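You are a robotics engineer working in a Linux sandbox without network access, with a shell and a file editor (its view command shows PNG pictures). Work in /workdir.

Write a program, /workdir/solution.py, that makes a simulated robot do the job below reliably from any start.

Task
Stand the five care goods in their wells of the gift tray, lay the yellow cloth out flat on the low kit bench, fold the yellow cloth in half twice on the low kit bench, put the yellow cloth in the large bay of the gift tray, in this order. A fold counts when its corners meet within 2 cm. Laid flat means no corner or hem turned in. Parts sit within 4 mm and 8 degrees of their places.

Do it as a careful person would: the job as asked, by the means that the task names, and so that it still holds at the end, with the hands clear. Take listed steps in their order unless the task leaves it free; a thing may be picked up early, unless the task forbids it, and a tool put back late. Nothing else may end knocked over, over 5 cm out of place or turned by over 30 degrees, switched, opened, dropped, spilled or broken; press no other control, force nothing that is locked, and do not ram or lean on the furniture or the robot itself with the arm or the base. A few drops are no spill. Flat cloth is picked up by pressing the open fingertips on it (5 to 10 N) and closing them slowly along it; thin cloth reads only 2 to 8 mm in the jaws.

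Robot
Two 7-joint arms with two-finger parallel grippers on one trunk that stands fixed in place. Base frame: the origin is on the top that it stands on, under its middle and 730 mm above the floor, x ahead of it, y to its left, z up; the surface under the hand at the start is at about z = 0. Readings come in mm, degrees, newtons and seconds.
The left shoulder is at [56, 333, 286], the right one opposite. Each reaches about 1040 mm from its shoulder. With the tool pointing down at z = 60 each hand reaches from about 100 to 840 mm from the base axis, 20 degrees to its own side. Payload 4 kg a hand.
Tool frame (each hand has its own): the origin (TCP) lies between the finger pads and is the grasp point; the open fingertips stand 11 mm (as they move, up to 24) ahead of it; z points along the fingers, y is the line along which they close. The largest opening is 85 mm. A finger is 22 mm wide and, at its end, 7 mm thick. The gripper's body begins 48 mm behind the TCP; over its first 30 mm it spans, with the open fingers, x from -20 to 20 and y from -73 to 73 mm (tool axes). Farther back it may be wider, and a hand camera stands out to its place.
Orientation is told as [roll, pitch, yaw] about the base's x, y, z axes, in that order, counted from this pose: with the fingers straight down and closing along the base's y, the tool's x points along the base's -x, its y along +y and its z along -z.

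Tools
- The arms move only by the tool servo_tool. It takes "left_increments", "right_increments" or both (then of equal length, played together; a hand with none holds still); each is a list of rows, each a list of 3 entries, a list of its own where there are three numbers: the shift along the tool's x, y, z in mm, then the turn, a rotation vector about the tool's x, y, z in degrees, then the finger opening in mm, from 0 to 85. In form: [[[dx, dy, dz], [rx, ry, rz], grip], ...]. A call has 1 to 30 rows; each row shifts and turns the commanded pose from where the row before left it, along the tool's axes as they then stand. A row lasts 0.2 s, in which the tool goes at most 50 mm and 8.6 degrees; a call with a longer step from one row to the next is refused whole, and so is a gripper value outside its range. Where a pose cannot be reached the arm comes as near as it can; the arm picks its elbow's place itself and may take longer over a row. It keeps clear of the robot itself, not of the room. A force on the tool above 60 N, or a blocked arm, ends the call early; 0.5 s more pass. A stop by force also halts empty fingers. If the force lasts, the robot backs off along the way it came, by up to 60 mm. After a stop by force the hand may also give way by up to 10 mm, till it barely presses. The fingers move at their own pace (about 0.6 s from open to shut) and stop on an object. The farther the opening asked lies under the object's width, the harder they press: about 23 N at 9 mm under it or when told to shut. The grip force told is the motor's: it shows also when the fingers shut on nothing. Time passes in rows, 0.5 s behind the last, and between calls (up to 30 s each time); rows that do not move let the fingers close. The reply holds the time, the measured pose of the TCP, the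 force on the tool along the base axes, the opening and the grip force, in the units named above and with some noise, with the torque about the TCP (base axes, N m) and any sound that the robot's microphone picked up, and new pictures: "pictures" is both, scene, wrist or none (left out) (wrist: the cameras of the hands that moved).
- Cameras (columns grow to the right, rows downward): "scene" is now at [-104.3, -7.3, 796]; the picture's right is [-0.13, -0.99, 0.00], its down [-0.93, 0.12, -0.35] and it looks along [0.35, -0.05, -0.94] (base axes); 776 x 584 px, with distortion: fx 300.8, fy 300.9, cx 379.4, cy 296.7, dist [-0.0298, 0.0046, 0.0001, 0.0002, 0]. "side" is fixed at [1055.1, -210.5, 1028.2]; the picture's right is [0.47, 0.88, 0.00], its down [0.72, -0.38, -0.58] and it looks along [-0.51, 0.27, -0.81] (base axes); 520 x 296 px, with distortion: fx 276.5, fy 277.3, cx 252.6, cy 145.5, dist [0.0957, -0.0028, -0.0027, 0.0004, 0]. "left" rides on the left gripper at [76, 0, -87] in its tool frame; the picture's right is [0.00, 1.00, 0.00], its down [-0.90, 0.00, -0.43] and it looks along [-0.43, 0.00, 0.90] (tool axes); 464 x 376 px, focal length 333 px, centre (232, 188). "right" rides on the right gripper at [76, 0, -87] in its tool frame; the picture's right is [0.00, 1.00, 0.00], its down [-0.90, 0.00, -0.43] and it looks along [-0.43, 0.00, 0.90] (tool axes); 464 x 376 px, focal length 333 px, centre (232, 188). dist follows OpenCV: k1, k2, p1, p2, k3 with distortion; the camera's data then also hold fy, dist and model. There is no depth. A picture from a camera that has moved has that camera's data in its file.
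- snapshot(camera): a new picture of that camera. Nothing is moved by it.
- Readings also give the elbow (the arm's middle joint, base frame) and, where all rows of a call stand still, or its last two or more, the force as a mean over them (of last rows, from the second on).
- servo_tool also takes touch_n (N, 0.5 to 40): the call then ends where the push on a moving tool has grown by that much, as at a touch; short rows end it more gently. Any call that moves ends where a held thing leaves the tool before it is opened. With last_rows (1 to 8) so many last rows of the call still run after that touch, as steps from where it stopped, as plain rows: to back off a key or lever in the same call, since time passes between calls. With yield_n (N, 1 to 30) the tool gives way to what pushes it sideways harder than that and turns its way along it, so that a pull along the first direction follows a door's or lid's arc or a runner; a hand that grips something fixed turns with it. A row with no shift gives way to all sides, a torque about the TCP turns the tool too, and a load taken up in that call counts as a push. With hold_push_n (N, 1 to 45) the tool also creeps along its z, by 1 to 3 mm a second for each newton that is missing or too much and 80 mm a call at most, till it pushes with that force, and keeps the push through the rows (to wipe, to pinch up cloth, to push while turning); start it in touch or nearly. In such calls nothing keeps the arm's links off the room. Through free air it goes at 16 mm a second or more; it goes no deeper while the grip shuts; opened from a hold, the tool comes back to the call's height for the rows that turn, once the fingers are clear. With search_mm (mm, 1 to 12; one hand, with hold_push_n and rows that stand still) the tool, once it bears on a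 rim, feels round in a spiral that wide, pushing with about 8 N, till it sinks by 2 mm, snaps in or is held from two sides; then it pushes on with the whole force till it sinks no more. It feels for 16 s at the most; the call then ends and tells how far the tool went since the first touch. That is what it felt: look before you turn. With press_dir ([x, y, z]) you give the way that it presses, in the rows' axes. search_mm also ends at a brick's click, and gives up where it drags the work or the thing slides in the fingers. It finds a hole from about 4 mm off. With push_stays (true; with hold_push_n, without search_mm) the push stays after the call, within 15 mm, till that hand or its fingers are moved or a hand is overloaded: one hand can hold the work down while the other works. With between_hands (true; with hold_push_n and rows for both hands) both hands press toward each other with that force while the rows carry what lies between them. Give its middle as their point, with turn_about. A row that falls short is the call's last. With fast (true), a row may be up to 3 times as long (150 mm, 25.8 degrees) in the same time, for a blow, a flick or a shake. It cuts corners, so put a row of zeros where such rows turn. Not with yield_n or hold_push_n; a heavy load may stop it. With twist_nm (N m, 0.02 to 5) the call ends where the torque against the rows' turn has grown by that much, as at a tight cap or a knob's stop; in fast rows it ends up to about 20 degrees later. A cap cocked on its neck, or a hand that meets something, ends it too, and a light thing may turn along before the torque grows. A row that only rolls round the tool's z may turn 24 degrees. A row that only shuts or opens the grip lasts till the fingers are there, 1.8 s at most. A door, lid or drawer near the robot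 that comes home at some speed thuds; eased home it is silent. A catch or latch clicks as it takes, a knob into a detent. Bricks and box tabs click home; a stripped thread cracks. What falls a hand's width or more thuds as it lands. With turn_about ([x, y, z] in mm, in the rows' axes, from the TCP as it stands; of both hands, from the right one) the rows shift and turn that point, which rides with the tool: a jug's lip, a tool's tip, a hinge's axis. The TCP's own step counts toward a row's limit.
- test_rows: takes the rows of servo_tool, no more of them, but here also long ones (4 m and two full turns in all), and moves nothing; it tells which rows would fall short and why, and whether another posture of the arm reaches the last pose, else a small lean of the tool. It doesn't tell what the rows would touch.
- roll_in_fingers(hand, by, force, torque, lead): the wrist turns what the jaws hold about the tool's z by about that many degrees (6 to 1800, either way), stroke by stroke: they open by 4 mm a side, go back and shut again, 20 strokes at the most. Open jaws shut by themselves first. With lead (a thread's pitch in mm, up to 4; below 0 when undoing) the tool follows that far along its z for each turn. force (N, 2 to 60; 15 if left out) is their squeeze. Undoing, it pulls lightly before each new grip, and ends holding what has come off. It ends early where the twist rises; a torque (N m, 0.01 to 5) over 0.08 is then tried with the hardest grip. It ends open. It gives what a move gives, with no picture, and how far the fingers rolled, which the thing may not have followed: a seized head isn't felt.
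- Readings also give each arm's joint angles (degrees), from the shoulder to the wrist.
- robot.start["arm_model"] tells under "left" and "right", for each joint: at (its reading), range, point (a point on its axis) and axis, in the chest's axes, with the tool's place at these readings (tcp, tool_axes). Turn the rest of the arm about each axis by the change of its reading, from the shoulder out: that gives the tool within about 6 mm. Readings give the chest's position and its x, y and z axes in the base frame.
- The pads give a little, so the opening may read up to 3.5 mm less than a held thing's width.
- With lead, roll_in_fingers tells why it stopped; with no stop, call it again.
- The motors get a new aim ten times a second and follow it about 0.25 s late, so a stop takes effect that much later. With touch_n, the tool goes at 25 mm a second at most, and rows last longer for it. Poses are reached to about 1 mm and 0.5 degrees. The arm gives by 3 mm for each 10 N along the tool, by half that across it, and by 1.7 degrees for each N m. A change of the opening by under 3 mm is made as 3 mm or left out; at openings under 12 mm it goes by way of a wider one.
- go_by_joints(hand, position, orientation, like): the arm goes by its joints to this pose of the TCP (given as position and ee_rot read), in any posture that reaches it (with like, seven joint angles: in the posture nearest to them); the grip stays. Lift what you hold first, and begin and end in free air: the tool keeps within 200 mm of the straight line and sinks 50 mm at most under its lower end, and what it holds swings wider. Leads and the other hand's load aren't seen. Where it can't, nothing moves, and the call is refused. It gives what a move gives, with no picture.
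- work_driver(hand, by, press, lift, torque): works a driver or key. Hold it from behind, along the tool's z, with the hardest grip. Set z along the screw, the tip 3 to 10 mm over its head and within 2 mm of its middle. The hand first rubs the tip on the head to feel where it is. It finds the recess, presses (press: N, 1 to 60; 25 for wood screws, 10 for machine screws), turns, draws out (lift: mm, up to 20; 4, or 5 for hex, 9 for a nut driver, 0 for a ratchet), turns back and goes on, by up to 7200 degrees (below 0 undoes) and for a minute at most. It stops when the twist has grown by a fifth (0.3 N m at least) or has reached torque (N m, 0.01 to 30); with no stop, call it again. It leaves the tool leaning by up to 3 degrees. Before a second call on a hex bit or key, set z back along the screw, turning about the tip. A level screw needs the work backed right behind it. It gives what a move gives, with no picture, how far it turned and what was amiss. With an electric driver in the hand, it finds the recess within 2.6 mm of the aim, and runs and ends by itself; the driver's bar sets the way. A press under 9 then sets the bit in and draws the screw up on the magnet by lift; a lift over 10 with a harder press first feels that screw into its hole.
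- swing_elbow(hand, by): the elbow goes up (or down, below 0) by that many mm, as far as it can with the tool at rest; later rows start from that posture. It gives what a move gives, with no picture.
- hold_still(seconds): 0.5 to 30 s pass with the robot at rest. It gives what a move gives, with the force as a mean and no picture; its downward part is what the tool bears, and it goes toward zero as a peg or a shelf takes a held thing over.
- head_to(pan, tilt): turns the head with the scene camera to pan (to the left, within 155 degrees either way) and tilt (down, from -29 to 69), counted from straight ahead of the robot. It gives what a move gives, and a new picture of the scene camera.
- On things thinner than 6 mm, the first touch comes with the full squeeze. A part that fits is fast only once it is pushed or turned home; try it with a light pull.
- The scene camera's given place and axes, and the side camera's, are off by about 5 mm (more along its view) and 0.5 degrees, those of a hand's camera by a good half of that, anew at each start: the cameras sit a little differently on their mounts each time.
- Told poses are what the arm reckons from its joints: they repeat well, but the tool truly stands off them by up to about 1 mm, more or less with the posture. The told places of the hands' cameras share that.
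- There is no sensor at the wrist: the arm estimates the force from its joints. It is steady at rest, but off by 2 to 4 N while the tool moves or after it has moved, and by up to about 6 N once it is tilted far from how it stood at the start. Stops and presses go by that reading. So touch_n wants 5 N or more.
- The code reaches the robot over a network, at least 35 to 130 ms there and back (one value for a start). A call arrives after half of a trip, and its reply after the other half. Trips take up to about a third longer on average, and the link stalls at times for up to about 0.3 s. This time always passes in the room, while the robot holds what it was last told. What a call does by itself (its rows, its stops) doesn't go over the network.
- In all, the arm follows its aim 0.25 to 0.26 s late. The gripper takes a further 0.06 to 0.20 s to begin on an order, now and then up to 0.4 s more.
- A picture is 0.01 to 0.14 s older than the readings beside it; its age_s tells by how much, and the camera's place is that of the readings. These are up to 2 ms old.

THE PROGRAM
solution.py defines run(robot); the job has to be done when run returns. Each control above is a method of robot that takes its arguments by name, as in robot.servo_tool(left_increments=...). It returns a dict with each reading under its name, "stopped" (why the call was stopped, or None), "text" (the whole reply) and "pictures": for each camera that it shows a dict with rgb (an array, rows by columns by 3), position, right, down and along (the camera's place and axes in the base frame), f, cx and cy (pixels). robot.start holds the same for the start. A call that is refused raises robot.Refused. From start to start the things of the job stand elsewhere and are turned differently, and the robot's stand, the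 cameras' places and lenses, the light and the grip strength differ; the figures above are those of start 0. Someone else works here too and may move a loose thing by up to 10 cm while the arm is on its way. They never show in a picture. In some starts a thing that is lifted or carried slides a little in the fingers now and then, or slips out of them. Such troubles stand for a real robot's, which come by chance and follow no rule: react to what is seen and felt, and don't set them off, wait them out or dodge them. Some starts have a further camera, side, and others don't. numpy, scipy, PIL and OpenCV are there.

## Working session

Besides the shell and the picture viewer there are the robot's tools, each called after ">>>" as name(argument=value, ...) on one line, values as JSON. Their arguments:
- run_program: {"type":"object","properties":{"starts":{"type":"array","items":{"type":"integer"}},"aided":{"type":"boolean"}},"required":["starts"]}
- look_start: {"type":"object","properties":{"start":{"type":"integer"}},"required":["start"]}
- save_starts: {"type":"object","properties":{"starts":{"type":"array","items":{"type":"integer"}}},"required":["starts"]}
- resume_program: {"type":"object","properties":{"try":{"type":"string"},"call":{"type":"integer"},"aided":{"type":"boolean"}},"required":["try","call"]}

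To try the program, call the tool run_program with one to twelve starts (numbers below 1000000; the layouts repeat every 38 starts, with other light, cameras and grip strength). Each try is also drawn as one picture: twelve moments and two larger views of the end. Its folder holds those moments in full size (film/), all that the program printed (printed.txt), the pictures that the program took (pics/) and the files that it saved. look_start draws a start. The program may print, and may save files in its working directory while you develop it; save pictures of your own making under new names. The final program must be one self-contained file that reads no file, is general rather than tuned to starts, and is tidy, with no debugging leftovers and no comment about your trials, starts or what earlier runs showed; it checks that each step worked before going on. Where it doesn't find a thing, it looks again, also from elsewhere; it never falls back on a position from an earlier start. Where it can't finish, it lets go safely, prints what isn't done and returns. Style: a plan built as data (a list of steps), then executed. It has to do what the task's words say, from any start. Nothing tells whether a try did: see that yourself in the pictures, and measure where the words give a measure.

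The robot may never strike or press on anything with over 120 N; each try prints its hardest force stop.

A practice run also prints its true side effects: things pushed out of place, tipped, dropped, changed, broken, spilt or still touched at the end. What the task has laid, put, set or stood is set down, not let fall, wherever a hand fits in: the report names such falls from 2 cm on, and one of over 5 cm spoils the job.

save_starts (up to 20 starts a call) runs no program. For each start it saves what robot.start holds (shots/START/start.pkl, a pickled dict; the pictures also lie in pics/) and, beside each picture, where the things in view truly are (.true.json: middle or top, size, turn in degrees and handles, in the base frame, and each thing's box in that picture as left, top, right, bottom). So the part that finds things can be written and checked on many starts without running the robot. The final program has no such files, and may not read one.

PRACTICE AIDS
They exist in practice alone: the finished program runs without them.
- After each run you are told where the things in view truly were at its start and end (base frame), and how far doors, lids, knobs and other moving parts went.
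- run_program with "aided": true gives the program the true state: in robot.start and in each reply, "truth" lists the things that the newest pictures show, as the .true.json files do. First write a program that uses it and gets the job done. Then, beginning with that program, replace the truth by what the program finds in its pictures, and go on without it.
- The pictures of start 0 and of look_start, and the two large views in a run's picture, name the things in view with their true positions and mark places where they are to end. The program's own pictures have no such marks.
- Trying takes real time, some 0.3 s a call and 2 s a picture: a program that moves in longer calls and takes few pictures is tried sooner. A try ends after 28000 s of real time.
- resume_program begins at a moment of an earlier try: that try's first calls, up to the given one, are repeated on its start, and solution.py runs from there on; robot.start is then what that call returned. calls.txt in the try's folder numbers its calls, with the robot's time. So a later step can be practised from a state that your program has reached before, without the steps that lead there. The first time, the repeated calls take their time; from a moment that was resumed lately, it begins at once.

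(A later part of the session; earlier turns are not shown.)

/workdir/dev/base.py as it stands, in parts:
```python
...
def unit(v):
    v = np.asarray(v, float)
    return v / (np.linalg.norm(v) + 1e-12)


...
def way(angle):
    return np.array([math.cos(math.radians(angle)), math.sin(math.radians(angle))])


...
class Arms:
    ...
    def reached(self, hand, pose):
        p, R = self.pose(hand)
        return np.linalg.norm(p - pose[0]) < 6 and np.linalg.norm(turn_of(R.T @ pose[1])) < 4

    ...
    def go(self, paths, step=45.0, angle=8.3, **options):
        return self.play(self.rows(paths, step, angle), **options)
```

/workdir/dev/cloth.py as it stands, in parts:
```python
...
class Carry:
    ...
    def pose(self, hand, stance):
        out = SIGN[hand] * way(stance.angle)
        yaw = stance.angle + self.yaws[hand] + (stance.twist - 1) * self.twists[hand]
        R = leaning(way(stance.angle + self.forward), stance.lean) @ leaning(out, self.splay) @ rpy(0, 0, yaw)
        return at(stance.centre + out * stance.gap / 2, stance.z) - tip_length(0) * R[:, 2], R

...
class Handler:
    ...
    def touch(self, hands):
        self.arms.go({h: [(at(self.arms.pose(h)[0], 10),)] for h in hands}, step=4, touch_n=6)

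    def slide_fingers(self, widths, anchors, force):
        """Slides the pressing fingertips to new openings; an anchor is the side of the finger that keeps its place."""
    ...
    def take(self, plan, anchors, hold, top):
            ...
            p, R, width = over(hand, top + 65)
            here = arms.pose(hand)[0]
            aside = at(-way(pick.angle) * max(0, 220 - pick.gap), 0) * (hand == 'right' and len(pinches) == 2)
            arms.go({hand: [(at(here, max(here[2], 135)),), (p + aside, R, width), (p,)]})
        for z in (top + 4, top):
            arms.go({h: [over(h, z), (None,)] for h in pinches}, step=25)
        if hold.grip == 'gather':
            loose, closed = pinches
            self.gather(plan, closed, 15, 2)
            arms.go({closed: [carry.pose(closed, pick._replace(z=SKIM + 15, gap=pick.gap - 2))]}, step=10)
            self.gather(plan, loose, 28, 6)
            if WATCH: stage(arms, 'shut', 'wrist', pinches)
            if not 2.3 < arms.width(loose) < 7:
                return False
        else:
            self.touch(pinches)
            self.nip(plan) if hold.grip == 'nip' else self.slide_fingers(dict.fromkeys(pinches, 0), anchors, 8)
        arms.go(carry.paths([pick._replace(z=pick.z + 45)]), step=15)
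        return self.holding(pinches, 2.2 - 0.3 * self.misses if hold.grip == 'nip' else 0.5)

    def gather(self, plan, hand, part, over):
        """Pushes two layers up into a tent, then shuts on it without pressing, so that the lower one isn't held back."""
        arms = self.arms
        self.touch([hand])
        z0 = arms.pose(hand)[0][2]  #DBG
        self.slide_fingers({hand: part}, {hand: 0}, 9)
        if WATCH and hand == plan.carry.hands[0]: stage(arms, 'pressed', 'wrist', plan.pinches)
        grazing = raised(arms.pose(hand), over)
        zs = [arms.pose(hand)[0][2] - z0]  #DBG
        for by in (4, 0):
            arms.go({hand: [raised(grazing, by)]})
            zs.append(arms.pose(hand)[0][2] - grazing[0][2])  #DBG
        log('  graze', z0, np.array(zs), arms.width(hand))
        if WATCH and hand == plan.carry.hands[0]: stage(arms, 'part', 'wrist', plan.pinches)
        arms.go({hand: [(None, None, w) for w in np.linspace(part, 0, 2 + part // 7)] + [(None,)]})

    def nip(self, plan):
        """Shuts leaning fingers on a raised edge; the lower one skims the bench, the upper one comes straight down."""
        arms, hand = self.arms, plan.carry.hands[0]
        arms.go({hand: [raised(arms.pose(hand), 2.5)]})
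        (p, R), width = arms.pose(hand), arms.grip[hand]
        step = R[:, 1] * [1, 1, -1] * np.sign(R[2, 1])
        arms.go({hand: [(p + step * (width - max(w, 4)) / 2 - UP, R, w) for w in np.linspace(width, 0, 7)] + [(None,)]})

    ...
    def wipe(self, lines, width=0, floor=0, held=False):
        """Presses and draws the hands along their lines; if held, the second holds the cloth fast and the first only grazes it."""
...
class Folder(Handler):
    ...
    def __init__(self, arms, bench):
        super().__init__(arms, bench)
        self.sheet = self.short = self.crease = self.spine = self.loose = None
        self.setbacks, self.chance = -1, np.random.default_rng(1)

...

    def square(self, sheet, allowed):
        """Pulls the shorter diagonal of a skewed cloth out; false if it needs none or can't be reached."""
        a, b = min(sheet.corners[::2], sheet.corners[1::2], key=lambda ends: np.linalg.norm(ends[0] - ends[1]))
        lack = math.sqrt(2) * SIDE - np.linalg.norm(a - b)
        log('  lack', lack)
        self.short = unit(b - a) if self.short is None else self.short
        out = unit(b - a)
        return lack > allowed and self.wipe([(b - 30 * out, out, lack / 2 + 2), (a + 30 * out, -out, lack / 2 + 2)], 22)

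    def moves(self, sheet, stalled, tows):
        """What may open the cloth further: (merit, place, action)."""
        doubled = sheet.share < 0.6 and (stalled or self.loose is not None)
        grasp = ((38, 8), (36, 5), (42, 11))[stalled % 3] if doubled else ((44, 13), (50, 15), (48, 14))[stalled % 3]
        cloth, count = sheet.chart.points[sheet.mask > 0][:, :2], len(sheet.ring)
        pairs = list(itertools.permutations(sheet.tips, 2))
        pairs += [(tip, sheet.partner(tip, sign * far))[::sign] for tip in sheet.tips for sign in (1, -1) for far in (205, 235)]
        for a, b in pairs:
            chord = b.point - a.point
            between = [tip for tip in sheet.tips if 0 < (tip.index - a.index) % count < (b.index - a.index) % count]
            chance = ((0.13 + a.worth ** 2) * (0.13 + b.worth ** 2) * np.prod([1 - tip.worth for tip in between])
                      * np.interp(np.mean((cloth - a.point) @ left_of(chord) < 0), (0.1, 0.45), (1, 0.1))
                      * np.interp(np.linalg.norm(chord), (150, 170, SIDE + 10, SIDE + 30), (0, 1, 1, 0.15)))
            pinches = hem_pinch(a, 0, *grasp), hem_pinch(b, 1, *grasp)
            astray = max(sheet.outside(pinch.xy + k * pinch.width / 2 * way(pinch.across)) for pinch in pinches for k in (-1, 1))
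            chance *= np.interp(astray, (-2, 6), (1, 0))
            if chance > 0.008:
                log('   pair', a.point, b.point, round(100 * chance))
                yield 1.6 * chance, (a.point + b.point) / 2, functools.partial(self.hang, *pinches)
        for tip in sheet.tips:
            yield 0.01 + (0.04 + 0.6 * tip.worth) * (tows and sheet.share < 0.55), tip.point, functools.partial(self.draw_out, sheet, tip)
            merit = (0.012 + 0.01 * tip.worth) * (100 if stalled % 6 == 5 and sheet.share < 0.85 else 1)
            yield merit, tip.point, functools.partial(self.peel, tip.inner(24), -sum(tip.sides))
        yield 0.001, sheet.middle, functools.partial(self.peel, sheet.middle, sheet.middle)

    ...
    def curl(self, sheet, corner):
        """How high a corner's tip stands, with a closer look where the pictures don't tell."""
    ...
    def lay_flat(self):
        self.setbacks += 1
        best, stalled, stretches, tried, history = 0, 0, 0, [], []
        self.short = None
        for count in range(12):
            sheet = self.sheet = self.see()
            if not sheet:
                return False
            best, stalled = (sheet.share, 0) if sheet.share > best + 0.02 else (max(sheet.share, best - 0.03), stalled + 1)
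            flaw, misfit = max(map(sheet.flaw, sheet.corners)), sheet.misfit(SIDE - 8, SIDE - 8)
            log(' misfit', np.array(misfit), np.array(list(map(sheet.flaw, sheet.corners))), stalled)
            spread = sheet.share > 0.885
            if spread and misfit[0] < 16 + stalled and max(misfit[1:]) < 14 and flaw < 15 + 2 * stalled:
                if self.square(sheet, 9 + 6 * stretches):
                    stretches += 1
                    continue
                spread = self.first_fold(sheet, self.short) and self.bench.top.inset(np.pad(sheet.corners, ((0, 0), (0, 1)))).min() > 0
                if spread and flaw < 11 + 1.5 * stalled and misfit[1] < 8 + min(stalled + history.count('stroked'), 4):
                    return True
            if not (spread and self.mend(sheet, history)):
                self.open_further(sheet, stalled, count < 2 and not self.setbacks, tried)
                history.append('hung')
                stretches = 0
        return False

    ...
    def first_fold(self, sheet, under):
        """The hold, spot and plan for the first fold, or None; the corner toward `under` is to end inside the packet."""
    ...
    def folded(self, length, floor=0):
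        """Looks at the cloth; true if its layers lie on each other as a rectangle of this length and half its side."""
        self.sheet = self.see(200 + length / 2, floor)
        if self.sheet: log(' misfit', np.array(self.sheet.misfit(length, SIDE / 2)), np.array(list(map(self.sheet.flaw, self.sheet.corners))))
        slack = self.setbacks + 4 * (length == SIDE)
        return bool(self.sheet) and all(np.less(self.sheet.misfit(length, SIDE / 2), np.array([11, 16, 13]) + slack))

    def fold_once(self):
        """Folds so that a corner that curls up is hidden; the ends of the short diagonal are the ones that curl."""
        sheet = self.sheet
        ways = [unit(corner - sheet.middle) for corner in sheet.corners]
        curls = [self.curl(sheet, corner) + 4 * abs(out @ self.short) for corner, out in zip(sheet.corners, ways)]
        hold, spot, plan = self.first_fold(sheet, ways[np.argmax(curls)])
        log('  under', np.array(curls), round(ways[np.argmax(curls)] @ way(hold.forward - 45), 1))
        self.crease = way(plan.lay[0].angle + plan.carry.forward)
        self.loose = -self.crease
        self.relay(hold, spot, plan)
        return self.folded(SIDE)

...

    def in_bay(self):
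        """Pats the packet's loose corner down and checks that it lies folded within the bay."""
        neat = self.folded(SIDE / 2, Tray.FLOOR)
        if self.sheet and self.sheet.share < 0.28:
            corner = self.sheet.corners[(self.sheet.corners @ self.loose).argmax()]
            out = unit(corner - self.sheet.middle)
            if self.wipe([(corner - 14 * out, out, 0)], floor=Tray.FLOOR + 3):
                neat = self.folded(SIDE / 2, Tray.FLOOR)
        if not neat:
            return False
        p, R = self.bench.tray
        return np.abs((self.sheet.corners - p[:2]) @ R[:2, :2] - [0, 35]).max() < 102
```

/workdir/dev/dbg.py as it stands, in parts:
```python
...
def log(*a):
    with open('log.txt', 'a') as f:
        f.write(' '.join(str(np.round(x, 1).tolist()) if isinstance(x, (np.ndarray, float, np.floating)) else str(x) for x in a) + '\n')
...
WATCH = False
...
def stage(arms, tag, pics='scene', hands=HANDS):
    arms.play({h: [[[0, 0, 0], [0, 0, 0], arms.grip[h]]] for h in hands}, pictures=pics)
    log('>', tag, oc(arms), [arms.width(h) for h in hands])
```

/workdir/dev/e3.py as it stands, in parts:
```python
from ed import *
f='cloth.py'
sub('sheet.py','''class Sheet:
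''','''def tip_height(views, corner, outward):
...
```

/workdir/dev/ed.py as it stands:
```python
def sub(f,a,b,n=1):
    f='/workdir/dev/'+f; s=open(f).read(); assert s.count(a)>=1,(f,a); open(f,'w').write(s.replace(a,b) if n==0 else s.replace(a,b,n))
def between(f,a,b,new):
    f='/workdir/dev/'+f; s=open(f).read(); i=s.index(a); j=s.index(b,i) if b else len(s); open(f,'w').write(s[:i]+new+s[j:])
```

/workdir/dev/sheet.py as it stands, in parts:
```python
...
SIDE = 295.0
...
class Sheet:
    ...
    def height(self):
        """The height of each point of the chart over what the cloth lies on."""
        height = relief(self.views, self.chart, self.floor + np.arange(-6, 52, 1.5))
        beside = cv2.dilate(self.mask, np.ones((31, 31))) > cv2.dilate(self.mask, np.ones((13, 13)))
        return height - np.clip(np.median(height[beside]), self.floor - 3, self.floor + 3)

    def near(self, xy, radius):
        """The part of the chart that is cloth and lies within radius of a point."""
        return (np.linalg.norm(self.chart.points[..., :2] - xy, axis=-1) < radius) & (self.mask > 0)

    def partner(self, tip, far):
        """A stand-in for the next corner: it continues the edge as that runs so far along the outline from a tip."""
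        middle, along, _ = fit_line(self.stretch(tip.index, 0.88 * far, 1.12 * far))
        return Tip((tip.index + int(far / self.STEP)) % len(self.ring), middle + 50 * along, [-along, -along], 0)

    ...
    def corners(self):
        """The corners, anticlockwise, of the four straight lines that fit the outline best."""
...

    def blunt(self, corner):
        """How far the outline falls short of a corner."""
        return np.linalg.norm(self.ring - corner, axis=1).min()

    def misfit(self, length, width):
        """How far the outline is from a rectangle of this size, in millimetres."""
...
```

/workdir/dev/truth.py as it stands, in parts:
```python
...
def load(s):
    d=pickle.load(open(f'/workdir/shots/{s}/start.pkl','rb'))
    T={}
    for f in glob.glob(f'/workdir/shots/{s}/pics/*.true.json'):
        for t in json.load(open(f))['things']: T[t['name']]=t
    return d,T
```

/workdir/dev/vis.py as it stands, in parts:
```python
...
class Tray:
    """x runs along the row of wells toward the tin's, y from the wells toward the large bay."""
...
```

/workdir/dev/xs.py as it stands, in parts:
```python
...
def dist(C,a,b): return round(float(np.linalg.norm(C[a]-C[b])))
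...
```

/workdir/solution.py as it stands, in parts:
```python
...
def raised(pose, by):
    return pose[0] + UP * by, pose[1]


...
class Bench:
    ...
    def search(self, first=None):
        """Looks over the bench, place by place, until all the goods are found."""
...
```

```bash
cd /workdir; cat dev/t69.py dev/t72.py dev/t75.py; cat dev/t68.py; cat dev/ed.py
```

```text
import sys,glob,re,ast,numpy as np
rows=[]
for run in sys.argv[1:]:
    for d in sorted(glob.glob(f'../runs/{run}_start*'),key=lambda d:int(d.split('start')[1])):
        C=None;cur=None;nflat=0;rel=0
        for l in open(d+'/log.txt'):
            m=re.search(r'\[(.*?)\] \((\[\[.*\]\]), [\d.]+\)',l)
            if l.startswith('SHEET') and m: C=np.array(ast.literal_eval(m.group(2)));mid=np.array(ast.literal_eval(m.group(1)))
            if l.startswith('  plan ['): pl=l.split()[-2:]
            if l.startswith('  up') and cur is None: rel+=1
            if l.startswith('STEP lay_flat True'): flat=C; nflat+=1; cur=None
            if re.match(r'STEP fold_once True [\d.]+',l) and C is not None:
                a=np.radians(float(pl[0])+float(pl[1])); f=np.array([np.cos(a),np.sin(a)])
                pairs=[(0,1),(2,3)] if np.linalg.norm(C[0]-C[1])<np.linalg.norm(C[0]-C[3]) else [(0,3),(1,2)]
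                s1=[pairs[0][0],pairs[1][1] if pairs[0]==(0,1) else pairs[1][0]]; s2=[i for i in range(4) if i not in s1]
                top=s1 if C[s1,2].sum()>C[s2,2].sum() else s2
                b=max(top,key=lambda i:C[i,0]); t=[i for i in top if i!=b][0]
                e1,e2=flat[1]-flat[0],flat[3]-flat[0]; face='+' if e1[0]*e2[1]-e1[1]*e2[0]>0 else '-'
                A=np.sort(np.linalg.norm(C[:,None]-C,axis=-1),axis=1)[:,1].max()
                cur=[f'bottom{b} top{t} {face}',run,d.split('start')[1].rjust(3),f'n{nflat} h{rel}',f'{pl[0]}',f'A{A:.0f}',f'z{flat[:,2].tolist()}'.replace(' ','')]; rows.append(cur)
            if cur is not None:
                if l.startswith('  up') or l.startswith('  MISSED'): cur.append(('x' if 'MISS' in l else '')+'/'.join(re.findall(r' w([\d.]+)',l)))
                m=re.match(r'STEP (fold_again|pack) (True|False) ([\d.]+)',l)
                if m:
                    cur.append(('B' if m.group(1)!='pack' else 'P')+f'{np.linalg.norm(C[:,None]-C,axis=-1).max():.0f}'+('' if m.group(2)=='True' else '!'))
                    if m.group(2)=='False' or m.group(1)=='pack': cur=None
for r in sorted(rows): print(*r)
import pickle,numpy as np,cv2
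R=pickle.load(open('flat.pkl','rb')); H0=np.array([r[1]-np.median(r[1]) for r in R]).astype('f4')
v,u=np.mgrid[0:1:148j,0:1:148j]
def base(h,s,it):
    b=cv2.GaussianBlur(h,(0,0),s)
    for _ in range(it): b=cv2.GaussianBlur(np.minimum(h,b+.3),(0,0),s)
    return b
for nm,H in dict(raw=H0,hp20=[h-base(h,20,0) for h in H0],hp20r=[h-base(h,20,3) for h in H0],hp35r=[h-base(h,35,3) for h in H0],hp12r=[h-base(h,12,3) for h in H0]).items():
  for c,rad in ((.33,30),(.37,30),(.37,36),(.4,36)):
    m=np.hypot(u-.5-c/2,v-.5+c/2)*295<rad; o=[]
    for fn,f in dict(mean=lambda x:x.mean(),clip=lambda x:np.clip(x,-1,1.5).mean(),p75=lambda x:np.percentile(x,75),p60=lambda x:np.percentile(x,60)).items():
        d=np.array([f(h[m])-f(h[::-1,::-1][m]) for h in H]); o.append(f'{fn} {(d>0).mean():.2f} t{d.mean()/d.std():.2f}')
    print(nm,c,rad,*o)
from sv import *
import os
from multiprocessing import Pool
def one(d):
    run=os.path.basename(d); out=[]; S=sheets(run)
    for i,D in enumerate(S):
        if not D.get('floor') or not D['truth'] or (i+1<len(S) and S[i+1].get('floor')): continue
        sh=mk(D); C=np.array(D['truth']['own_corners']); P=np.linalg.norm(C[:,None]-C,axis=-1).max()
        rel=sh.chart.points[...,:2]-sh.middle; x,y=rel@way(45),rel@way(135)
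        c=sh.corners[sh.corners[:,1].argmin()]; m=sh.near(sh.middle+.35*(c-sh.middle),38)
        out.append((round(P),run,np.percentile(sh.height[m],[50,75,90,97]).round(1).tolist()))
    return out
if __name__=='__main__':
    with Pool(2) as p: R=sum(p.map(one,[d for r in ('037','038','039','040','041') for d in sorted(glob.glob(f'/workdir/runs/{r}_start*'))]),[])
    for r in sorted(R,key=lambda r:r[2][2]): print(*r)
from mock import *
sv.stage=lambda *a:np.zeros((4,3)); sv.show=lambda *a:0
sv.WATCH=False
run,i=sys.argv[1],int(sys.argv[2]); F=setup(int(run.split('start')[1])%38); d=[x for x in sheets(run) if mk(x).share>0.9][-1]
sv.log=loud; sh=mk(d); F.choose_place(); F.see=lambda *a:sh; F.bench.look=lambda *a:[]; print(d['truth']['own_corners'], F.centre)
for ang in (45,135,225,315):
    t=time.time(); r=F.first_fold(sh,way(ang)); print('==',ang,r[0].forward,r[2].lay[0].angle,r[2].carry.forward,time.time()-t)
print(F.lay_flat()); print(F.fold_once())
for cr in (75,105):
  for a in (0,5,-5):
    F.sheet=Fake(F.centre,cr+a,295,147); F.crease=way(cr); F.see=lambda *a:None
    print('-- fold2',cr,a); F.fold_again()
for sp in range(0,360,30):
    sv.Sheet=lambda *a:Fake(F.centre,sp,147,147); F.sheet=Fake(F.centre,sp,147,147); F.sheet.views=[]; F.spine=way(sp); F.loose=way(sp+135); F.bench.note_wells=lambda:0; print('-- pack',sp); F.pack()
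def sub(f,a,b,n=1):
    f='/workdir/dev/'+f; s=open(f).read(); assert s.count(a)>=1,(f,a); open(f,'w').write(s.replace(a,b) if n==0 else s.replace(a,b,n))
def between(f,a,b,new):
    f='/workdir/dev/'+f; s=open(f).read(); i=s.index(a); j=s.index(b,i) if b else len(s); open(f,'w').write(s[:i]+new+s[j:])
```

```bash
cd /workdir/dev; export OMP_NUM_THREADS=1; cat t70.py; grep -n "def look" -A32 goods.py; cat > t76.py <<'E'
import pickle,numpy as np,cv2
R=pickle.load(open('flat.pkl','rb')); H0=np.array([r[1]-np.median(r[1]) for r in R]).astype('f4')
v,u=np.mgrid[0:1:148j,0:1:148j]
c=.35
ms=[np.hypot(u-.5-a*c/2,v-.5-b*c/2)*295<31 for a,b in ((-1,-1),(1,-1),(1,1),(-1,1))]
S=np.array([[np.clip(h[m],-1,1.5).mean() for m in ms] for h in H0])
print(S.mean(0),S.std(0),np.bincount(S.argmax(1)))
for r,s in zip(R,S):
    if s.argmax()!=1: print(r[0],s.round(2))
E
python3 t76.py
```

```text
from sv import *
import os
from multiprocessing import Pool
def one(d):
    run=os.path.basename(d); L=open(d+'/log.txt').read().split('\n'); n=-1; idx=None
    for l in L:
        if l.startswith('  SEE'): n+=1
        if l.startswith('STEP lay_flat True'): idx=n; break
    if idx is None: return None
    S=sheets(run); D=S[idx]; sh=mk(D); C=np.array(D['truth']['own_corners'])[:,:2]
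    Q=np.array([sh.corners[np.linalg.norm(sh.corners-c,axis=1).argmin()] for c in C])
    u,v=np.meshgrid(np.linspace(0,1,148),np.linspace(0,1,148)); P=((1-u)*(1-v))[...,None]*Q[0]+(u*(1-v))[...,None]*Q[1]+(u*v)[...,None]*Q[2]+((1-u)*v)[...,None]*Q[3]
    P=np.dstack([P,np.full(u.shape,2.)])
    h=sample(sh.height.astype('f4'),sh.chart.pixel(P))
    g=[]
    for vw in sh.views:
        uv=vw.project(P); x=sample(vw.rgb,uv)[...,:2].sum(-1); x=x/np.median(x); x[~vw.shows(uv)]=np.nan; g.append(x)
    return run,h,np.nanmean(g,0),Q
if __name__=='__main__':
    ds=[d for r in ('030','031','037','038','039','040','041') for d in sorted(glob.glob(f'/workdir/runs/{r}_start*'))]
    with Pool(2) as p: R=[r for r in p.map(one,ds) if r]
    pickle.dump(R,open('flat.pkl','wb'))
    col=lambda h:cv2.applyColorMap(np.clip((h+1)*32,0,255).astype('u1'),cv2.COLORMAP_TURBO)
    ims=[]
    for run,h,g,Q in R+[('mean',np.median([r[1] for r in R],0),0,0)]:
        im=col(h); cv2.putText(im,run.replace('_start','.'),(2,12),0,.4,(255,255,255),1); ims.append(cv2.resize(im,None,fx=1.25,fy=1.25))
    mont(ims,'a.png',10)
77:    def look(self, target, distance, slant, bearings):
78-        """Pictures of target from several sides; at bearing 0 the camera stands beyond it."""
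79-        views, target = [], np.asarray(target, float)
80-        self.arms.straighten('left')
81-        azimuth = heading(target - self.arms.shoulder['left'])
82-        if self.arms.now['left_joint angles'][6] * self.arms.posture('left', target, rpy(0, 0, azimuth + 180 + bearings[0])).roll < 0:
83-            bearings = bearings[::-1]
84-        for bearing in bearings:
85-            poses = []
86-            for nearer, less, turned in itertools.product((1, 0.85, 0.7), (0, 10, 20), (1, 0.7, 1.3)):
87-                R = rpy(0, 25.5 - slant + less, azimuth + 180 + bearing * turned)
88-                poses.append((target - R @ (nearer * distance * np.array([-0.43, 0, 0.903]) + [76, 0, -87]), R))
89-            pose = max(poses, key=lambda pose: min(self.arms.ease('left', *pose), 3))
90-            p, R = self.arms.pose('left')
91-            self.arms.go({'left': [(at(p, max(p[2], 135)),), (*pose, 85), (None,)]}, pictures='wrist')
92-            if 'left' in self.arms.now['pictures']:
93-                views.append(self.view())
94-        return views
95-
96-    def others(self, without):
97-        return [Solid(*pose, GOODS[name].size, GOODS[name].round) for name, pose in self.goods.items() if name != without]
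98-
99-    def solids(self, without=None):
100-        solids = TRAY.solids(*self.tray) + [s for s in (self.board, self.heap) if s]
101-        if self.board:
102-            solids.append(Solid(at(self.board.p, 14), self.board.R, (32, 32, 10)))
103-        return solids + self.others(without)
104-
105-    def well(self, name):
106-        return compose(self.tray, (np.array([Tray.WELLS[name][0], Tray.ROW, Tray.SEAT + GOODS[name].height / 2]), np.eye(3)))
107-
108-    def seated(self, name):
109-        if name not in self.goods:
[ 0.21805179  0.32788002  0.10041856 -0.30754095] [0.38985202 0.39447922 0.39746657 0.26727733] [21 36 20  2]
030_start2 [ 0.65 -0.1   0.   -0.7 ]
030_start20 [ 1.23  0.53 -0.05 -0.44]
030_start24 [ 0.74 -0.19  0.75 -0.57]
030_start32 [-0.32  0.76  1.33 -0.27]
030_start33 [ 0.46  0.13  0.   -0.39]
030_start34 [ 0.42 -0.08  0.49 -0.36]
030_start9 [ 0.09  0.32  0.44 -0.47]
031_start2 [ 0.88  0.63 -0.07 -0.39]
031_start20 [ 0.84  0.72 -0.08 -0.38]
031_start24 [-0.03 -0.34  0.34 -0.24]
031_start34 [ 0.39  0.02  0.56 -0.38]
031_start35 [ 0.64  0.45  0.11 -0.52]
031_start4 [ 0.45 -0.04 -0.43 -0.26]
037_start1 [-0.44 -0.12 -0.21  0.1 ]
037_start28 [ 0.49  0.22  0.52 -0.57]
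037_start29 [ 0.22 -0.3   0.52 -0.45]
037_start35 [ 0.8   0.25  0.11 -0.26]
037_start4 [ 0.77 -0.07 -0.57 -0.04]
037_start5 [1.09 0.51 0.91 0.03]
038_start12 [-0.38 -0.17  0.51 -0.14]
038_start17 [ 0.69  0.63  0.   -0.28]
038_start8 [-0.22 -0.24 -0.83  0.37]
039_start12 [-0.19 -0.21 -0.03 -0.18]
039_start17 [ 0.42  0.09 -0.2  -0.07]
039_start27 [ 0.01  0.04  0.25 -0.35]
039_start30 [-0.29 -0.09  0.82 -0.33]
039_start36 [ 0.04 -0.02  0.78 -0.35]
039_start8 [-0.08 -0.15  0.05 -0.38]
040_start100 [ 0.57  0.2  -0.54  0.07]
040_start111 [ 0.58 -0.26  0.54 -0.42]
040_start77 [ 0.38  0.26 -0.07 -0.3 ]
040_start78 [-0.27  0.16  0.82 -0.53]
040_start81 [ 0.56 -0.36 -0.22  0.51]
040_start86 [ 0.83  0.61 -0.46 -0.08]
040_start89 [ 0.08 -0.15  0.08 -0.64]
040_start94 [ 0.37 -0.16  0.43 -0.4 ]
040_start96 [ 0.58  0.25  0.33 -0.47]
041_start118 [-0.1  -0.11  0.36 -0.52]
041_start133 [ 0.15  0.07  0.52 -0.47]
041_start135 [ 0.17 -0.33  0.04  0.17]
041_start140 [ 0.83  0.4   0.66 -0.47]
041_start142 [ 0.2   0.15  0.27 -0.36]
041_start147 [ 0.58 -0.06 -0.16 -0.65]
```

```bash
cd /workdir/dev; export OMP_NUM_THREADS=1; cat >> t76.py <<'E'
print('argmin',np.bincount(S.argmin(1)))
for r,s in zip(R,S):
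    Q=r[3]; d=np.linalg.norm(Q[0]-Q[2])-np.linalg.norm(Q[1]-Q[3])
    if s.argmin()!=3 or d<4: print(r[0],s.round(2),round(d,1))
E
python3 t76.py | sed -n '/argmin/,$p'; cat > t77.py <<'E'
import sys,glob,re,ast,numpy as np
for run in sys.argv[1:]:
    for d in sorted(glob.glob(f'../runs/{run}_start*'),key=lambda d:int(d.split('start')[1])):
        o=[];C=None
        for l in open(d+'/log.txt'):
            m=re.search(r'\[(.*?)\] \((\[\[.*\]\]), [\d.]+\)',l)
            if l.startswith('SHEET') and m: C=np.array(ast.literal_eval(m.group(2)))
            if l.startswith('  lack'): o.append((float(l.split()[1]),round(np.linalg.norm(C[0,:2]-C[2,:2])-np.linalg.norm(C[1,:2]-C[3,:2]))))
            if l.startswith('  up'): o=[] if not o or o[-1]!='|' else o
            if l.startswith('STEP lay_flat True'): print(run,d.split('start')[1],o,C[:,2].tolist()); o=[]
E
python3 t77.py 039 040 041
```

```text
argmin [ 5  4 13 57]
030_start10 [ 0.05  0.63 -0.08 -0.65] -2.9
030_start11 [ 0.27  1.21 -0.7  -0.37] -2.7
030_start2 [ 0.65 -0.1   0.   -0.7 ] -1.5
030_start20 [ 1.23  0.53 -0.05 -0.44] -5.3
030_start24 [ 0.74 -0.19  0.75 -0.57] -11.3
030_start3 [-0.49  0.64  0.25 -0.76] -5.3
030_start32 [-0.32  0.76  1.33 -0.27] -0.2
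030_start33 [ 0.46  0.13  0.   -0.39] -1.8
030_start34 [ 0.42 -0.08  0.49 -0.36] -2.1
030_start6 [ 0.28  0.38  0.14 -0.69] -7.1
030_start9 [ 0.09  0.32  0.44 -0.47] -4.5
031_start2 [ 0.88  0.63 -0.07 -0.39] -3.8
031_start20 [ 0.84  0.72 -0.08 -0.38] -6.5
031_start24 [-0.03 -0.34  0.34 -0.24] -3.9
031_start25 [ 0.33  1.02  0.27 -0.28] -3.2
031_start33 [ 0.4   0.73  0.04 -0.29] -1.7
031_start34 [ 0.39  0.02  0.56 -0.38] -5.4
031_start35 [ 0.64  0.45  0.11 -0.52] -5.4
031_start4 [ 0.45 -0.04 -0.43 -0.26] -12.2
031_start7 [-0.05  0.43 -0.09 -0.47] -5.8
037_start1 [-0.44 -0.12 -0.21  0.1 ] -9.8
037_start10 [ 0.62  1.18 -0.53 -0.3 ] -4.7
037_start16 [ 0.56  0.61 -0.23 -0.26] -3.7
037_start24 [-0.04  0.36  0.01 -0.22] 0.2
037_start28 [ 0.49  0.22  0.52 -0.57] -2.4
037_start29 [ 0.22 -0.3   0.52 -0.45] -7.3
037_start31 [-0.23  0.42 -0.32  0.2 ] -5.4
037_start33 [ 0.18  0.93 -0.24 -0.59] -2.6
037_start35 [ 0.8   0.25  0.11 -0.26] -6.3
037_start4 [ 0.77 -0.07 -0.57 -0.04] -1.5
038_start0 [-0.04  0.31 -0.18 -0.14] -8.2
038_start12 [-0.38 -0.17  0.51 -0.14] -8.3
038_start14 [ 0.22  0.35 -0.29 -0.32] -4.5
038_start17 [ 0.69  0.63  0.   -0.28] -3.4
038_start22 [ 0.03  0.47  0.21 -0.75] -5.3
038_start25 [ 0.6   0.83  0.36 -0.2 ] -1.8
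038_start27 [-0.2   0.95  0.31 -0.26] -2.6
038_start30 [-0.21  0.68  0.42 -0.59] -0.6
038_start36 [-0.43  0.41  0.32 -0.  ] 3.6
038_start37 [-0.09  0.69  0.11 -0.51] -2.8
038_start7 [-0.43  0.28  0.03 -0.6 ] -3.2
038_start8 [-0.22 -0.24 -0.83  0.37] -5.9
039_start0 [-0.32  0.03 -0.01 -0.38] 1.4
039_start12 [-0.19 -0.21 -0.03 -0.18] -8.5
039_start14 [ 0.18  0.27 -0.12 -0.44] -6.9
039_start17 [ 0.42  0.09 -0.2  -0.07] -7.5
039_start22 [-0.09  0.61 -0.06 -0.71] -6.8
039_start25 [ 0.25  0.97  0.2  -0.24] 0.1
039_start27 [ 0.01  0.04  0.25 -0.35] -12.3
039_start30 [-0.29 -0.09  0.82 -0.33] 0.7
039_start36 [ 0.04 -0.02  0.78 -0.35] -6.7
039_start37 [ 0.19  0.74  0.24 -0.54] -6.2
039_start7 [-0.14  0.62  0.21 -0.25] -4.6
039_start8 [-0.08 -0.15  0.05 -0.38] -3.5
040_start100 [ 0.57  0.2  -0.54  0.07] -4.8
040_start107 [-0.22  1.12 -0.45  0.42] 0.1
040_start111 [ 0.58 -0.26  0.54 -0.42] -3.8
040_start77 [ 0.38  0.26 -0.07 -0.3 ] -5.9
040_start78 [-0.27  0.16  0.82 -0.53] -7.6
040_start81 [ 0.56 -0.36 -0.22  0.51] -3.2
040_start85 [ 0.03  0.48 -0.07 -0.23] -8.5
040_start86 [ 0.83  0.61 -0.46 -0.08] -5.5
040_start89 [ 0.08 -0.15  0.08 -0.64] 0.6
040_start91 [-0.11  0.24 -0.68 -0.01] -7.6
040_start94 [ 0.37 -0.16  0.43 -0.4 ] -9.7
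040_start96 [ 0.58  0.25  0.33 -0.47] -10.4
041_start114 [-0.09  0.48  0.22 -0.05] -4.6
041_start117 [ 0.07  0.36  0.14 -0.41] 1.9
041_start120 [ 0.44  0.91 -0.34  0.28] -9.0
041_start125 [ 0.15  0.52  0.42 -0.51] -7.0
041_start130 [ 0.49  0.59 -0.07 -0.21] -2.6
041_start133 [ 0.15  0.07  0.52 -0.47] -5.3
041_start135 [ 0.17 -0.33  0.04  0.17] -1.4
041_start137 [ 0.19  0.6  -0.1  -0.12] -7.9
041_start140 [ 0.83  0.4   0.66 -0.47] -16.4
041_start142 [ 0.2   0.15  0.27 -0.36] 1.1
041_start147 [ 0.58 -0.06 -0.16 -0.65] -4.9
039 0 [(9.8, 11), (5.2, 3)] [4, 1, 1, 4]
039 7 [(20.1, 23), (6.3, 2)] [1, 1, 1, 1]
039 8 [(11.3, 18), (7.3, 7)] [1, 1, 1, 13]
039 12 [(12.9, 17), (11.6, 5)] [2, 2, 1, 5]
039 14 [(12.5, 17), (8.0, 1)] [1, 1, 1, 3]
039 17 [(27.3, 28), (10.4, 2)] [3, 1, 1, 3]
039 22 [(21.9, 25), (8.6, -1)] [3, 1, 1, 1]
039 25 [(14.8, 12), (4.0, 0)] [1, 1, 2, 3]
039 27 [(15.3, 14), (13.1, -3)] [1, 1, 1, 6]
039 30 [(11.2, 12), (3.6, 2)] [1, 1, 1, 2]
039 36 [(13.5, 10), (7.1, -4)] [3, 3, 1, 2]
039 37 [(17.3, 11), (8.3, -1)] [1, 1, 1, 2]
040 77 [(14.9, 5), (9.9, -8)] [1, 1, 1, 6]
040 78 [(15.4, 10), (10.7, -10)] [1, 1, 11, 12]
040 81 [(16.3, 19), (6.2, 4)] [3, 1, 1, 8]
040 85 [(11.9, 11), (9.8, 0)] [1, 1, 1, 9]
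040 85 [(19.8, 30), (19.4, 9), (19.1, 36), (7.4, 16)] [1, 1, 1, 12]
040 86 [(18.0, 20), (8.4, 0)] [1, 1, 1, 1]
040 89 [(12.0, 10), (2.8, 0)] [1, 1, 1, 2]
040 91 [(11.0, 12), (8.1, 4)] [1, 1, 1, 18]
040 94 [(11.4, 7), (9.8, -6)] [1, 1, 1, 5]
040 96 [(13.3, 20), (11.3, 1)] [1, 4, 1, 6]
040 100 [(16.0, 3), (17.9, 26), (7.8, 7), (8.1, 2)] [2, 1, 1, 16]
040 107 [(6.2, -2)] [1, 1, 1, 4]
040 111 [(14.6, 24), (5.3, 4)] [1, 1, 1, 13]
041 114 [(11.4, 21), (7.2, 8)] [1, 1, 1, 5]
041 114 [(16.2, 6), (3.1, -7)] [2, 1, 17, 2]
041 117 [(13.6, 18), (5.5, 6)] [1, 2, 1, 2]
041 118 [(8.8, 8)] [1, 1, 8, 6]
041 120 [(15.3, 10), (12.7, -3)] [1, 1, 1, 3]
041 120 [(9.2, -1), (11.7, 9)] [1, 1, 1, 4]
041 120 [(19.8, 19), (17.2, -3), (21.3, 20), (17.5, -4)] [1, 8, 1, 1]
041 125 [(17.7, 13), (10.8, -2)] [2, 1, 1, 1]
041 130 [(24.5, 21), (5.7, -1)] [6, 1, 1, 1]
041 133 [(17.5, 17), (8.5, -1)] [1, 1, 1, 1]
041 133 [(8.4, 0)] [6, 1, 1, 1]
041 135 [(15.6, 21), (6.0, 2)] [3, 1, 1, 1]
041 135 [(13.7, 3), (5.7, -8)] [1, 1, 1, 1]
041 137 [(23.3, 24), (10.4, -2)] [3, 1, 1, 1]
041 137 [(19.2, 20), (7.4, 1)] [1, 13, 1, 1]
041 140 [(32.2, 34), (28.2, -6), (25.2, 23), (22.1, -11)] [1, 1, 1, 3]
041 142 [(14.5, 17), (4.0, 3)] [1, 1, 1, 2]
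041 147 [(23.3, 25), (7.5, -1)] [3, 1, 1, 1]
```

```bash
cd /workdir/dev; cat base.py
```

```text
import functools
import itertools
import math
from collections import namedtuple

import numpy as np
import cv2
from scipy.spatial.transform import Rotation

HANDS = ('left', 'right')
DOWN = np.diag([-1.0, 1.0, -1.0])
UP = np.array([0.0, 0.0, 1.0])
Posture = namedtuple('Posture', 'elbow reach lean twist bend roll')


def unit(v):
    v = np.asarray(v, float)
    return v / (np.linalg.norm(v) + 1e-12)


def cross(a, b):
    return np.array([a[1] * b[2] - a[2] * b[1], a[2] * b[0] - a[0] * b[2], a[0] * b[1] - a[1] * b[0]])


def angle_between(a, b):
    return math.degrees(math.acos(max(-1.0, min(1.0, unit(a) @ unit(b)))))


def rpy(roll, pitch, yaw):
    return Rotation.from_euler('xyz', [roll, pitch, yaw], degrees=True).as_matrix() @ DOWN


def turn(vector):
    return cv2.Rodrigues(np.radians(np.asarray(vector, float)))[0]


def turn_of(matrix):
    return Rotation.from_matrix(matrix).as_rotvec(degrees=True)


def heading(v):
    return math.degrees(math.atan2(v[1], v[0]))


def way(angle):
    return np.array([math.cos(math.radians(angle)), math.sin(math.radians(angle))])


def wrap(angle):
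    return (angle + 180.0) % 360.0 - 180.0


def at(xy, z):
    return np.array([xy[0], xy[1], z], float)


class Arms:
    UPPER, FORE, HAND = 421.0, 314.5, 309.5

    def __init__(self, robot):
        self.robot = robot
        self.now = robot.start
        self.grip = {h: 85.0 for h in HANDS}
        chest = np.array(robot.start['chest position'], float)
        self.shoulder = {h: chest + robot.start['arm_model'][h]['point'][1] for h in HANDS}

    def pose(self, hand):
        return np.array(self.now[hand + '_position'], float), rpy(*self.now[hand + '_ee_rot'])

    def width(self, hand):
        return self.now[hand + '_gripper_width']

    def posture(self, hand, p, R):
        """The arm's posture for a pose, with the elbow up."""
        line = p - self.HAND * R[:, 2] - self.shoulder[hand]
        reach = np.linalg.norm(line)
        d = min(reach, self.UPPER + self.FORE - 1)
        a = (self.UPPER ** 2 - self.FORE ** 2 + d * d) / (2 * d)
        e = unit(line)
        elbow = a * e + math.sqrt(max(self.UPPER ** 2 - a * a, 0)) * unit(UP - e * e[2])
        fore = unit(d * e - elbow)
        hinge = unit(cross(fore, R[:, 2]))
        return Posture(self.shoulder[hand] + elbow, reach, math.degrees(math.atan2(elbow[:2] @ unit(e[:2]), elbow[2])), angle_between(hinge, unit(cross(elbow, fore))),
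                       angle_between(fore, R[:, 2]), math.degrees(math.atan2(cross(hinge, -R[:, 1]) @ R[:, 2], -hinge @ R[:, 1])))

    def ease(self, hand, p, R, passing=False):
        """How far a pose lies inside what the arm can do; below 0 it is out of reach."""
        arm = self.posture(hand, p, R)
        return min((arm.reach - 255) / 4, (722 - arm.reach) / 4, arm.lean + 12 * passing, (100 - arm.twist) / 2, 2 * (arm.bend - 8), 113 - arm.bend,
                   99 if passing else 162 - abs(arm.roll))

    def apart(self, *poses):
        """The least gap between the two hands and forearms."""
        parts = [[0, 0, z, 47] for z in range(-125, -340, -35)] + [[78, y, -100, 22] for y in (-25, 25)]
        parts = np.array(parts + [[0, y, -68, 20] for y in (-50, 0, 50)] + [[-30, 0, -100, 23]])
        balls = []
        for hand, (p, R) in zip(HANDS, poses):
            fore = np.linspace(p - self.HAND * R[:, 2], self.posture(hand, p, R).elbow, 7)
            balls.append((np.vstack([p + parts[:, :3] @ R.T, fore]), np.concatenate([parts[:, 3], np.full(7, 55)])))
        (a, ra), (b, rb) = balls
        return (np.linalg.norm(a[:, None] - b, axis=-1) - ra[:, None] - rb).min()

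    def reached(self, hand, pose):
        p, R = self.pose(hand)
        return np.linalg.norm(p - pose[0]) < 6 and np.linalg.norm(turn_of(R.T @ pose[1])) < 4

    def go_by_joints(self, hand, p, R):
        """Goes to a pose high in the air, in the arm's usual posture."""
        side, here = 1 if hand == 'left' else -1, self.pose(hand)[0]
        self.go({hand: [(at(here, max(here[2], 220)),)]})
        like = [-side * heading(p - self.shoulder[hand]), 25, 0, 90, 0, 65, side * self.posture(hand, p, R).roll]
        try:
            self.now = self.robot.go_by_joints(hand=hand, position=list(map(float, p)), like=like,
                                               orientation=Rotation.from_matrix(R @ DOWN).as_euler('xyz', degrees=True).tolist())
        except self.robot.Refused:
            self.now = self.robot.swing_elbow(hand=hand, by=300)
        log('  ->', self.now[hand + '_joint angles'])

    def straighten(self, hand):
        """Brings an empty arm back to its usual posture if its elbow has swung out or its wrist has turned over."""
        joints = self.now[hand + '_joint angles']
        if joints[1] < -15 or abs(joints[2]) > 75 or joints[5] < 0:
            log('STRAIGHTEN', joints)
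            azimuth = heading(self.pose(hand)[0] - self.shoulder[hand])
            self.go_by_joints(hand, at(self.shoulder[hand][:2] + 420 * way(azimuth), 220), rpy(0, 0, azimuth + 180))

    def legs(self, hand, stops):
        """Splits a path into shifts, swings of the tool's axis and twists about it that the wrist can follow."""
        p, R = self.pose(hand)
        grip = self.grip[hand]
        roll = self.posture(hand, p, R).roll
        told = self.now[hand + '_joint angles'][6] * (1 if hand == 'left' else -1)
        roll = told + wrap(roll - told)
        legs = []
        for stop in stops:
            q, Q, g = (tuple(stop) + (None, None))[:3]
            q = p if q is None else np.asarray(q, float)
            Q = R if Q is None else Q
            grip = grip if g is None else min(g, 85)
            axis = np.cross(R[:, 2], Q[:, 2])
            swing = unit(axis) * math.degrees(math.atan2(np.linalg.norm(axis), R[:, 2] @ Q[:, 2]))
            twist = turn_of((turn(swing) @ R).T @ Q)[2]
            for t in np.linspace(0, 1, 13)[1:]:
                roll += wrap(self.posture(hand, p + t * (q - p), turn(t * swing) @ R @ turn([0, 0, t * twist])).roll - roll)
            if abs(roll) > 190 and abs(twist) > 1:
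                twist -= math.copysign(360, roll)
                roll -= math.copysign(360, roll)
            legs.append((p, R, q - p, swing, twist, grip))
            p, R = q, Q
        return legs

    def trace(self, hand, stops):
        """Poses along a path, from its first stop on."""
        return [(p + t * shift, turn(t * swing) @ R @ turn([0, 0, t * twist]))
                for p, R, shift, swing, twist, _ in self.legs(hand, stops)[1:]
                for t in np.linspace(0, 1, 4 + int(np.linalg.norm(shift) / 12 + math.hypot(np.linalg.norm(swing), twist) / 8))]

    def rows(self, paths, step, angle):
        legs = {h: self.legs(h, stops) for h, stops in paths.items()}
        counts = np.max([[max(1, math.ceil(np.linalg.norm(l[2]) / step),
                              math.ceil(math.hypot(np.linalg.norm(l[3]), l[4]) / angle)) for l in ls]
                         for ls in legs.values()], axis=0)
        rows = {}
        for hand, ls in legs.items():
            rows[hand] = []
            for (p, R, shift, swing, twist, grip), n in zip(ls, counts):
                before = R
                for i in range(1, n + 1):
                    after = turn(swing * i / n) @ R @ turn([0, 0, twist * i / n])
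                    rows[hand].append([(before.T @ shift / n).tolist(), turn_of(before.T @ after).tolist(), float(grip)])
                    before = after
        return rows

    def play(self, rows, pictures=None, **options):
        total = len(next(iter(rows.values())))
        for i in range(0, total, 30):
            part = {h + '_increments': r[i:i + 30] for h, r in rows.items()}
            if pictures and i + 30 >= total:
                part['pictures'] = pictures
            self.now = self.robot.servo_tool(**part, **options)
            for hand, r in rows.items():
                self.grip[hand] = r[min(i + 30, total) - 1][2]
            if self.now['stopped']:
                break
        return self.now['stopped']

    def go(self, paths, step=45.0, angle=8.3, **options):
        return self.play(self.rows(paths, step, angle), **options)
```

```bash
cd /workdir/dev; export OMP_NUM_THREADS=1; cat > e1.py <<'E'
from ed import *
between('cloth.py','    def gather(self','    def nip(self','''    def gather(self, hand, part, over):
        """Pushes two layers up into a tent, then shuts on it without pressing, so that the lower one isn't held back."""
        arms = self.arms
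        self.touch([hand])
        self.slide_fingers({hand: part}, {hand: 0}, 9)
        arms.go({hand: [(None,)]})
        grazing = raised(arms.pose(hand), over)
        for by in (4, 0):
            arms.go({hand: [raised(grazing, by)]})
        arms.go({hand: [(None,)] * 3 + [(None, None, w) for w in np.linspace(part, 0, 2 + part // 7)] + [(None,)] * 4})

''')
sub('cloth.py','self.gather(plan, closed, 15, 2)','self.gather(closed, 15, 2)')
sub('cloth.py','self.gather(plan, loose, 28, 6)','self.gather(loose, 28, 6)')
sub('cloth.py',"            if WATCH: stage(arms, 'shut', 'wrist', pinches)\n","")
between('cloth.py','    def square(self','    def moves(self','''    def square(self, sheet, allowed):
        """Pulls the shorter diagonal of a skewed cloth out; false if it needs none or can't be reached."""
        (a, b), (c, d) = sorted((sheet.corners[::2], sheet.corners[1::2]), key=lambda ends: math.dist(*ends))
        out, lack = unit(b - a), math.sqrt(2) * SIDE - math.dist(a, b)
        log('  lack', lack)
        if self.skew is None:
            self.skew = out * (math.dist(c, d) - math.dist(a, b))
        return lack > allowed and self.wipe([(b - 30 * out, out, lack / 2 + 2), (a + 30 * out, -out, lack / 2 + 2)], 22)

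''')
sub('cloth.py','self.first_fold(sheet, self.short)','self.first_fold(sheet, unit(self.skew))')
between('cloth.py','    def fold_once(self','        self.crease = way(plan','''    def fold_once(self):
        """Folds so that the smoothest quarter ends on top, and one that is creased, drawn in or curled up inside."""
        sheet = self.sheet
        ways = [unit(corner - sheet.middle) for corner in sheet.corners]
        creases = np.array([sheet.creases(corner) for corner in sheet.corners])
        curls = np.clip([self.curl(sheet, corner) - 10 for corner in sheet.corners], 0, 8)
        under = ways[np.argmax(1.3 * creases - 3.6 * np.roll(creases, 2) + 0.34 * np.abs(ways @ self.skew) + curls)]
        hold, spot, plan = self.first_fold(sheet, under)
        log('  under', creases * 10, curls, np.abs(ways @ self.skew), sheet.corners, under, round(under @ way(hold.forward - 45), 1))
''')
sub('cloth.py','self.short','self.skew',0)
sub('cloth.py','''        slack = self.setbacks + 4 * (length == SIDE)
        return bool(self.sheet) and all(np.less(self.sheet.misfit(length, SIDE / 2), np.array([11, 16, 13]) + slack))
''','''        allowed = (15, 20, 17) if length == SIDE else (14.5, 16, 13)
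        return bool(self.sheet) and all(np.less(self.sheet.misfit(length, SIDE / 2), np.add(allowed, self.setbacks)))
''')
between('cloth.py','    def in_bay(self',None,'''    def loose_corner(self):
        return self.sheet.corners[(self.sheet.corners @ self.loose).argmax()]

    def in_bay(self):
        """Pats the packet's loose corner down and checks that it lies folded within the bay, with no pleat under it."""
        neat = self.folded(SIDE / 2, Tray.FLOOR)
        if self.sheet and self.sheet.share < 0.28:
            out = unit(self.loose_corner() - self.sheet.middle)
            if self.wipe([(self.loose_corner() - 14 * out, out, 0)], floor=Tray.FLOOR + 3):
                neat = self.folded(SIDE / 2, Tray.FLOOR)
        if not neat:
            return False
        sheet, (p, R) = self.sheet, self.bench.tray
        bulge = np.percentile(sheet.height[sheet.toward(self.loose_corner(), 38)], 90)
        log('  bulge', bulge)
        return bulge < 10.3 + self.setbacks and np.abs((sheet.corners - p[:2]) @ R[:2, :2] - [0, 35]).max() < 102
''')
sub('sheet.py','    def partner(self','''    def toward(self, corner, radius):
        """The same for a place a third of the way from the middle to a corner."""
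        return self.near(self.middle + 0.35 * (corner - self.middle), radius)

    def partner(self''')
sub('sheet.py','    def blunt(self','''    def creases(self, corner):
        """How much more creased than the rest the quarter with this corner is."""
        return np.clip(self.height[self.toward(corner, 31)] - np.median(self.height[self.mask > 0]), -1, 1.5).mean()

    def blunt(self''')
E
python3 e1.py; grep -n "def height" -B2 -A6 sheet.py; python3 t75.py | tail -22
```

```text
105-
106-    @functools.cached_property
107:    def height(self):
108-        """The height of each point of the chart over what the cloth lies on."""
109-        height = relief(self.views, self.chart, self.floor + np.arange(-6, 52, 1.5))
110-        beside = cv2.dilate(self.mask, np.ones((31, 31))) > cv2.dilate(self.mask, np.ones((13, 13)))
111-        return height - np.clip(np.median(height[beside]), self.floor - 3, self.floor + 3)
112-
113-    def near(self, xy, radius):
12 040_start107 [3.4, 4.6, 6.4, 8.0]
17 039_start8 [4.3, 5.5, 6.5, 7.2]
13 039_start37 [2.9, 5.0, 6.6, 7.4]
18 041_start117 [4.0, 5.0, 6.6, 7.3]
8 041_start137 [4.6, 5.8, 7.2, 8.2]
13 040_start77 [4.1, 5.7, 7.3, 8.2]
9 040_start78 [4.5, 6.2, 7.4, 8.2]
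7 039_start0 [4.4, 5.9, 7.7, 8.3]
15 041_start114 [4.4, 5.9, 7.8, 8.9]
10 037_start24 [5.5, 6.7, 8.1, 8.9]
15 037_start35 [4.7, 6.6, 9.4, 10.8]
44 041_start133 [6.7, 8.5, 9.4, 9.8]
18 037_start29 [7.3, 8.6, 9.6, 10.6]
22 041_start120 [7.8, 8.9, 9.6, 10.8]
24 040_start100 [6.5, 8.0, 10.8, 13.1]
30 041_start147 [7.1, 10.1, 12.2, 13.1]
25 038_start22 [6.6, 9.8, 12.6, 14.7]
28 041_start140 [9.2, 11.0, 12.8, 13.8]
30 041_start130 [8.9, 11.6, 12.9, 13.6]
60 038_start12 [11.2, 14.2, 15.7, 17.1]
78 038_start30 [5.0, 12.6, 16.0, 17.3]
65 038_start27 [12.2, 14.9, 16.6, 17.2]
```

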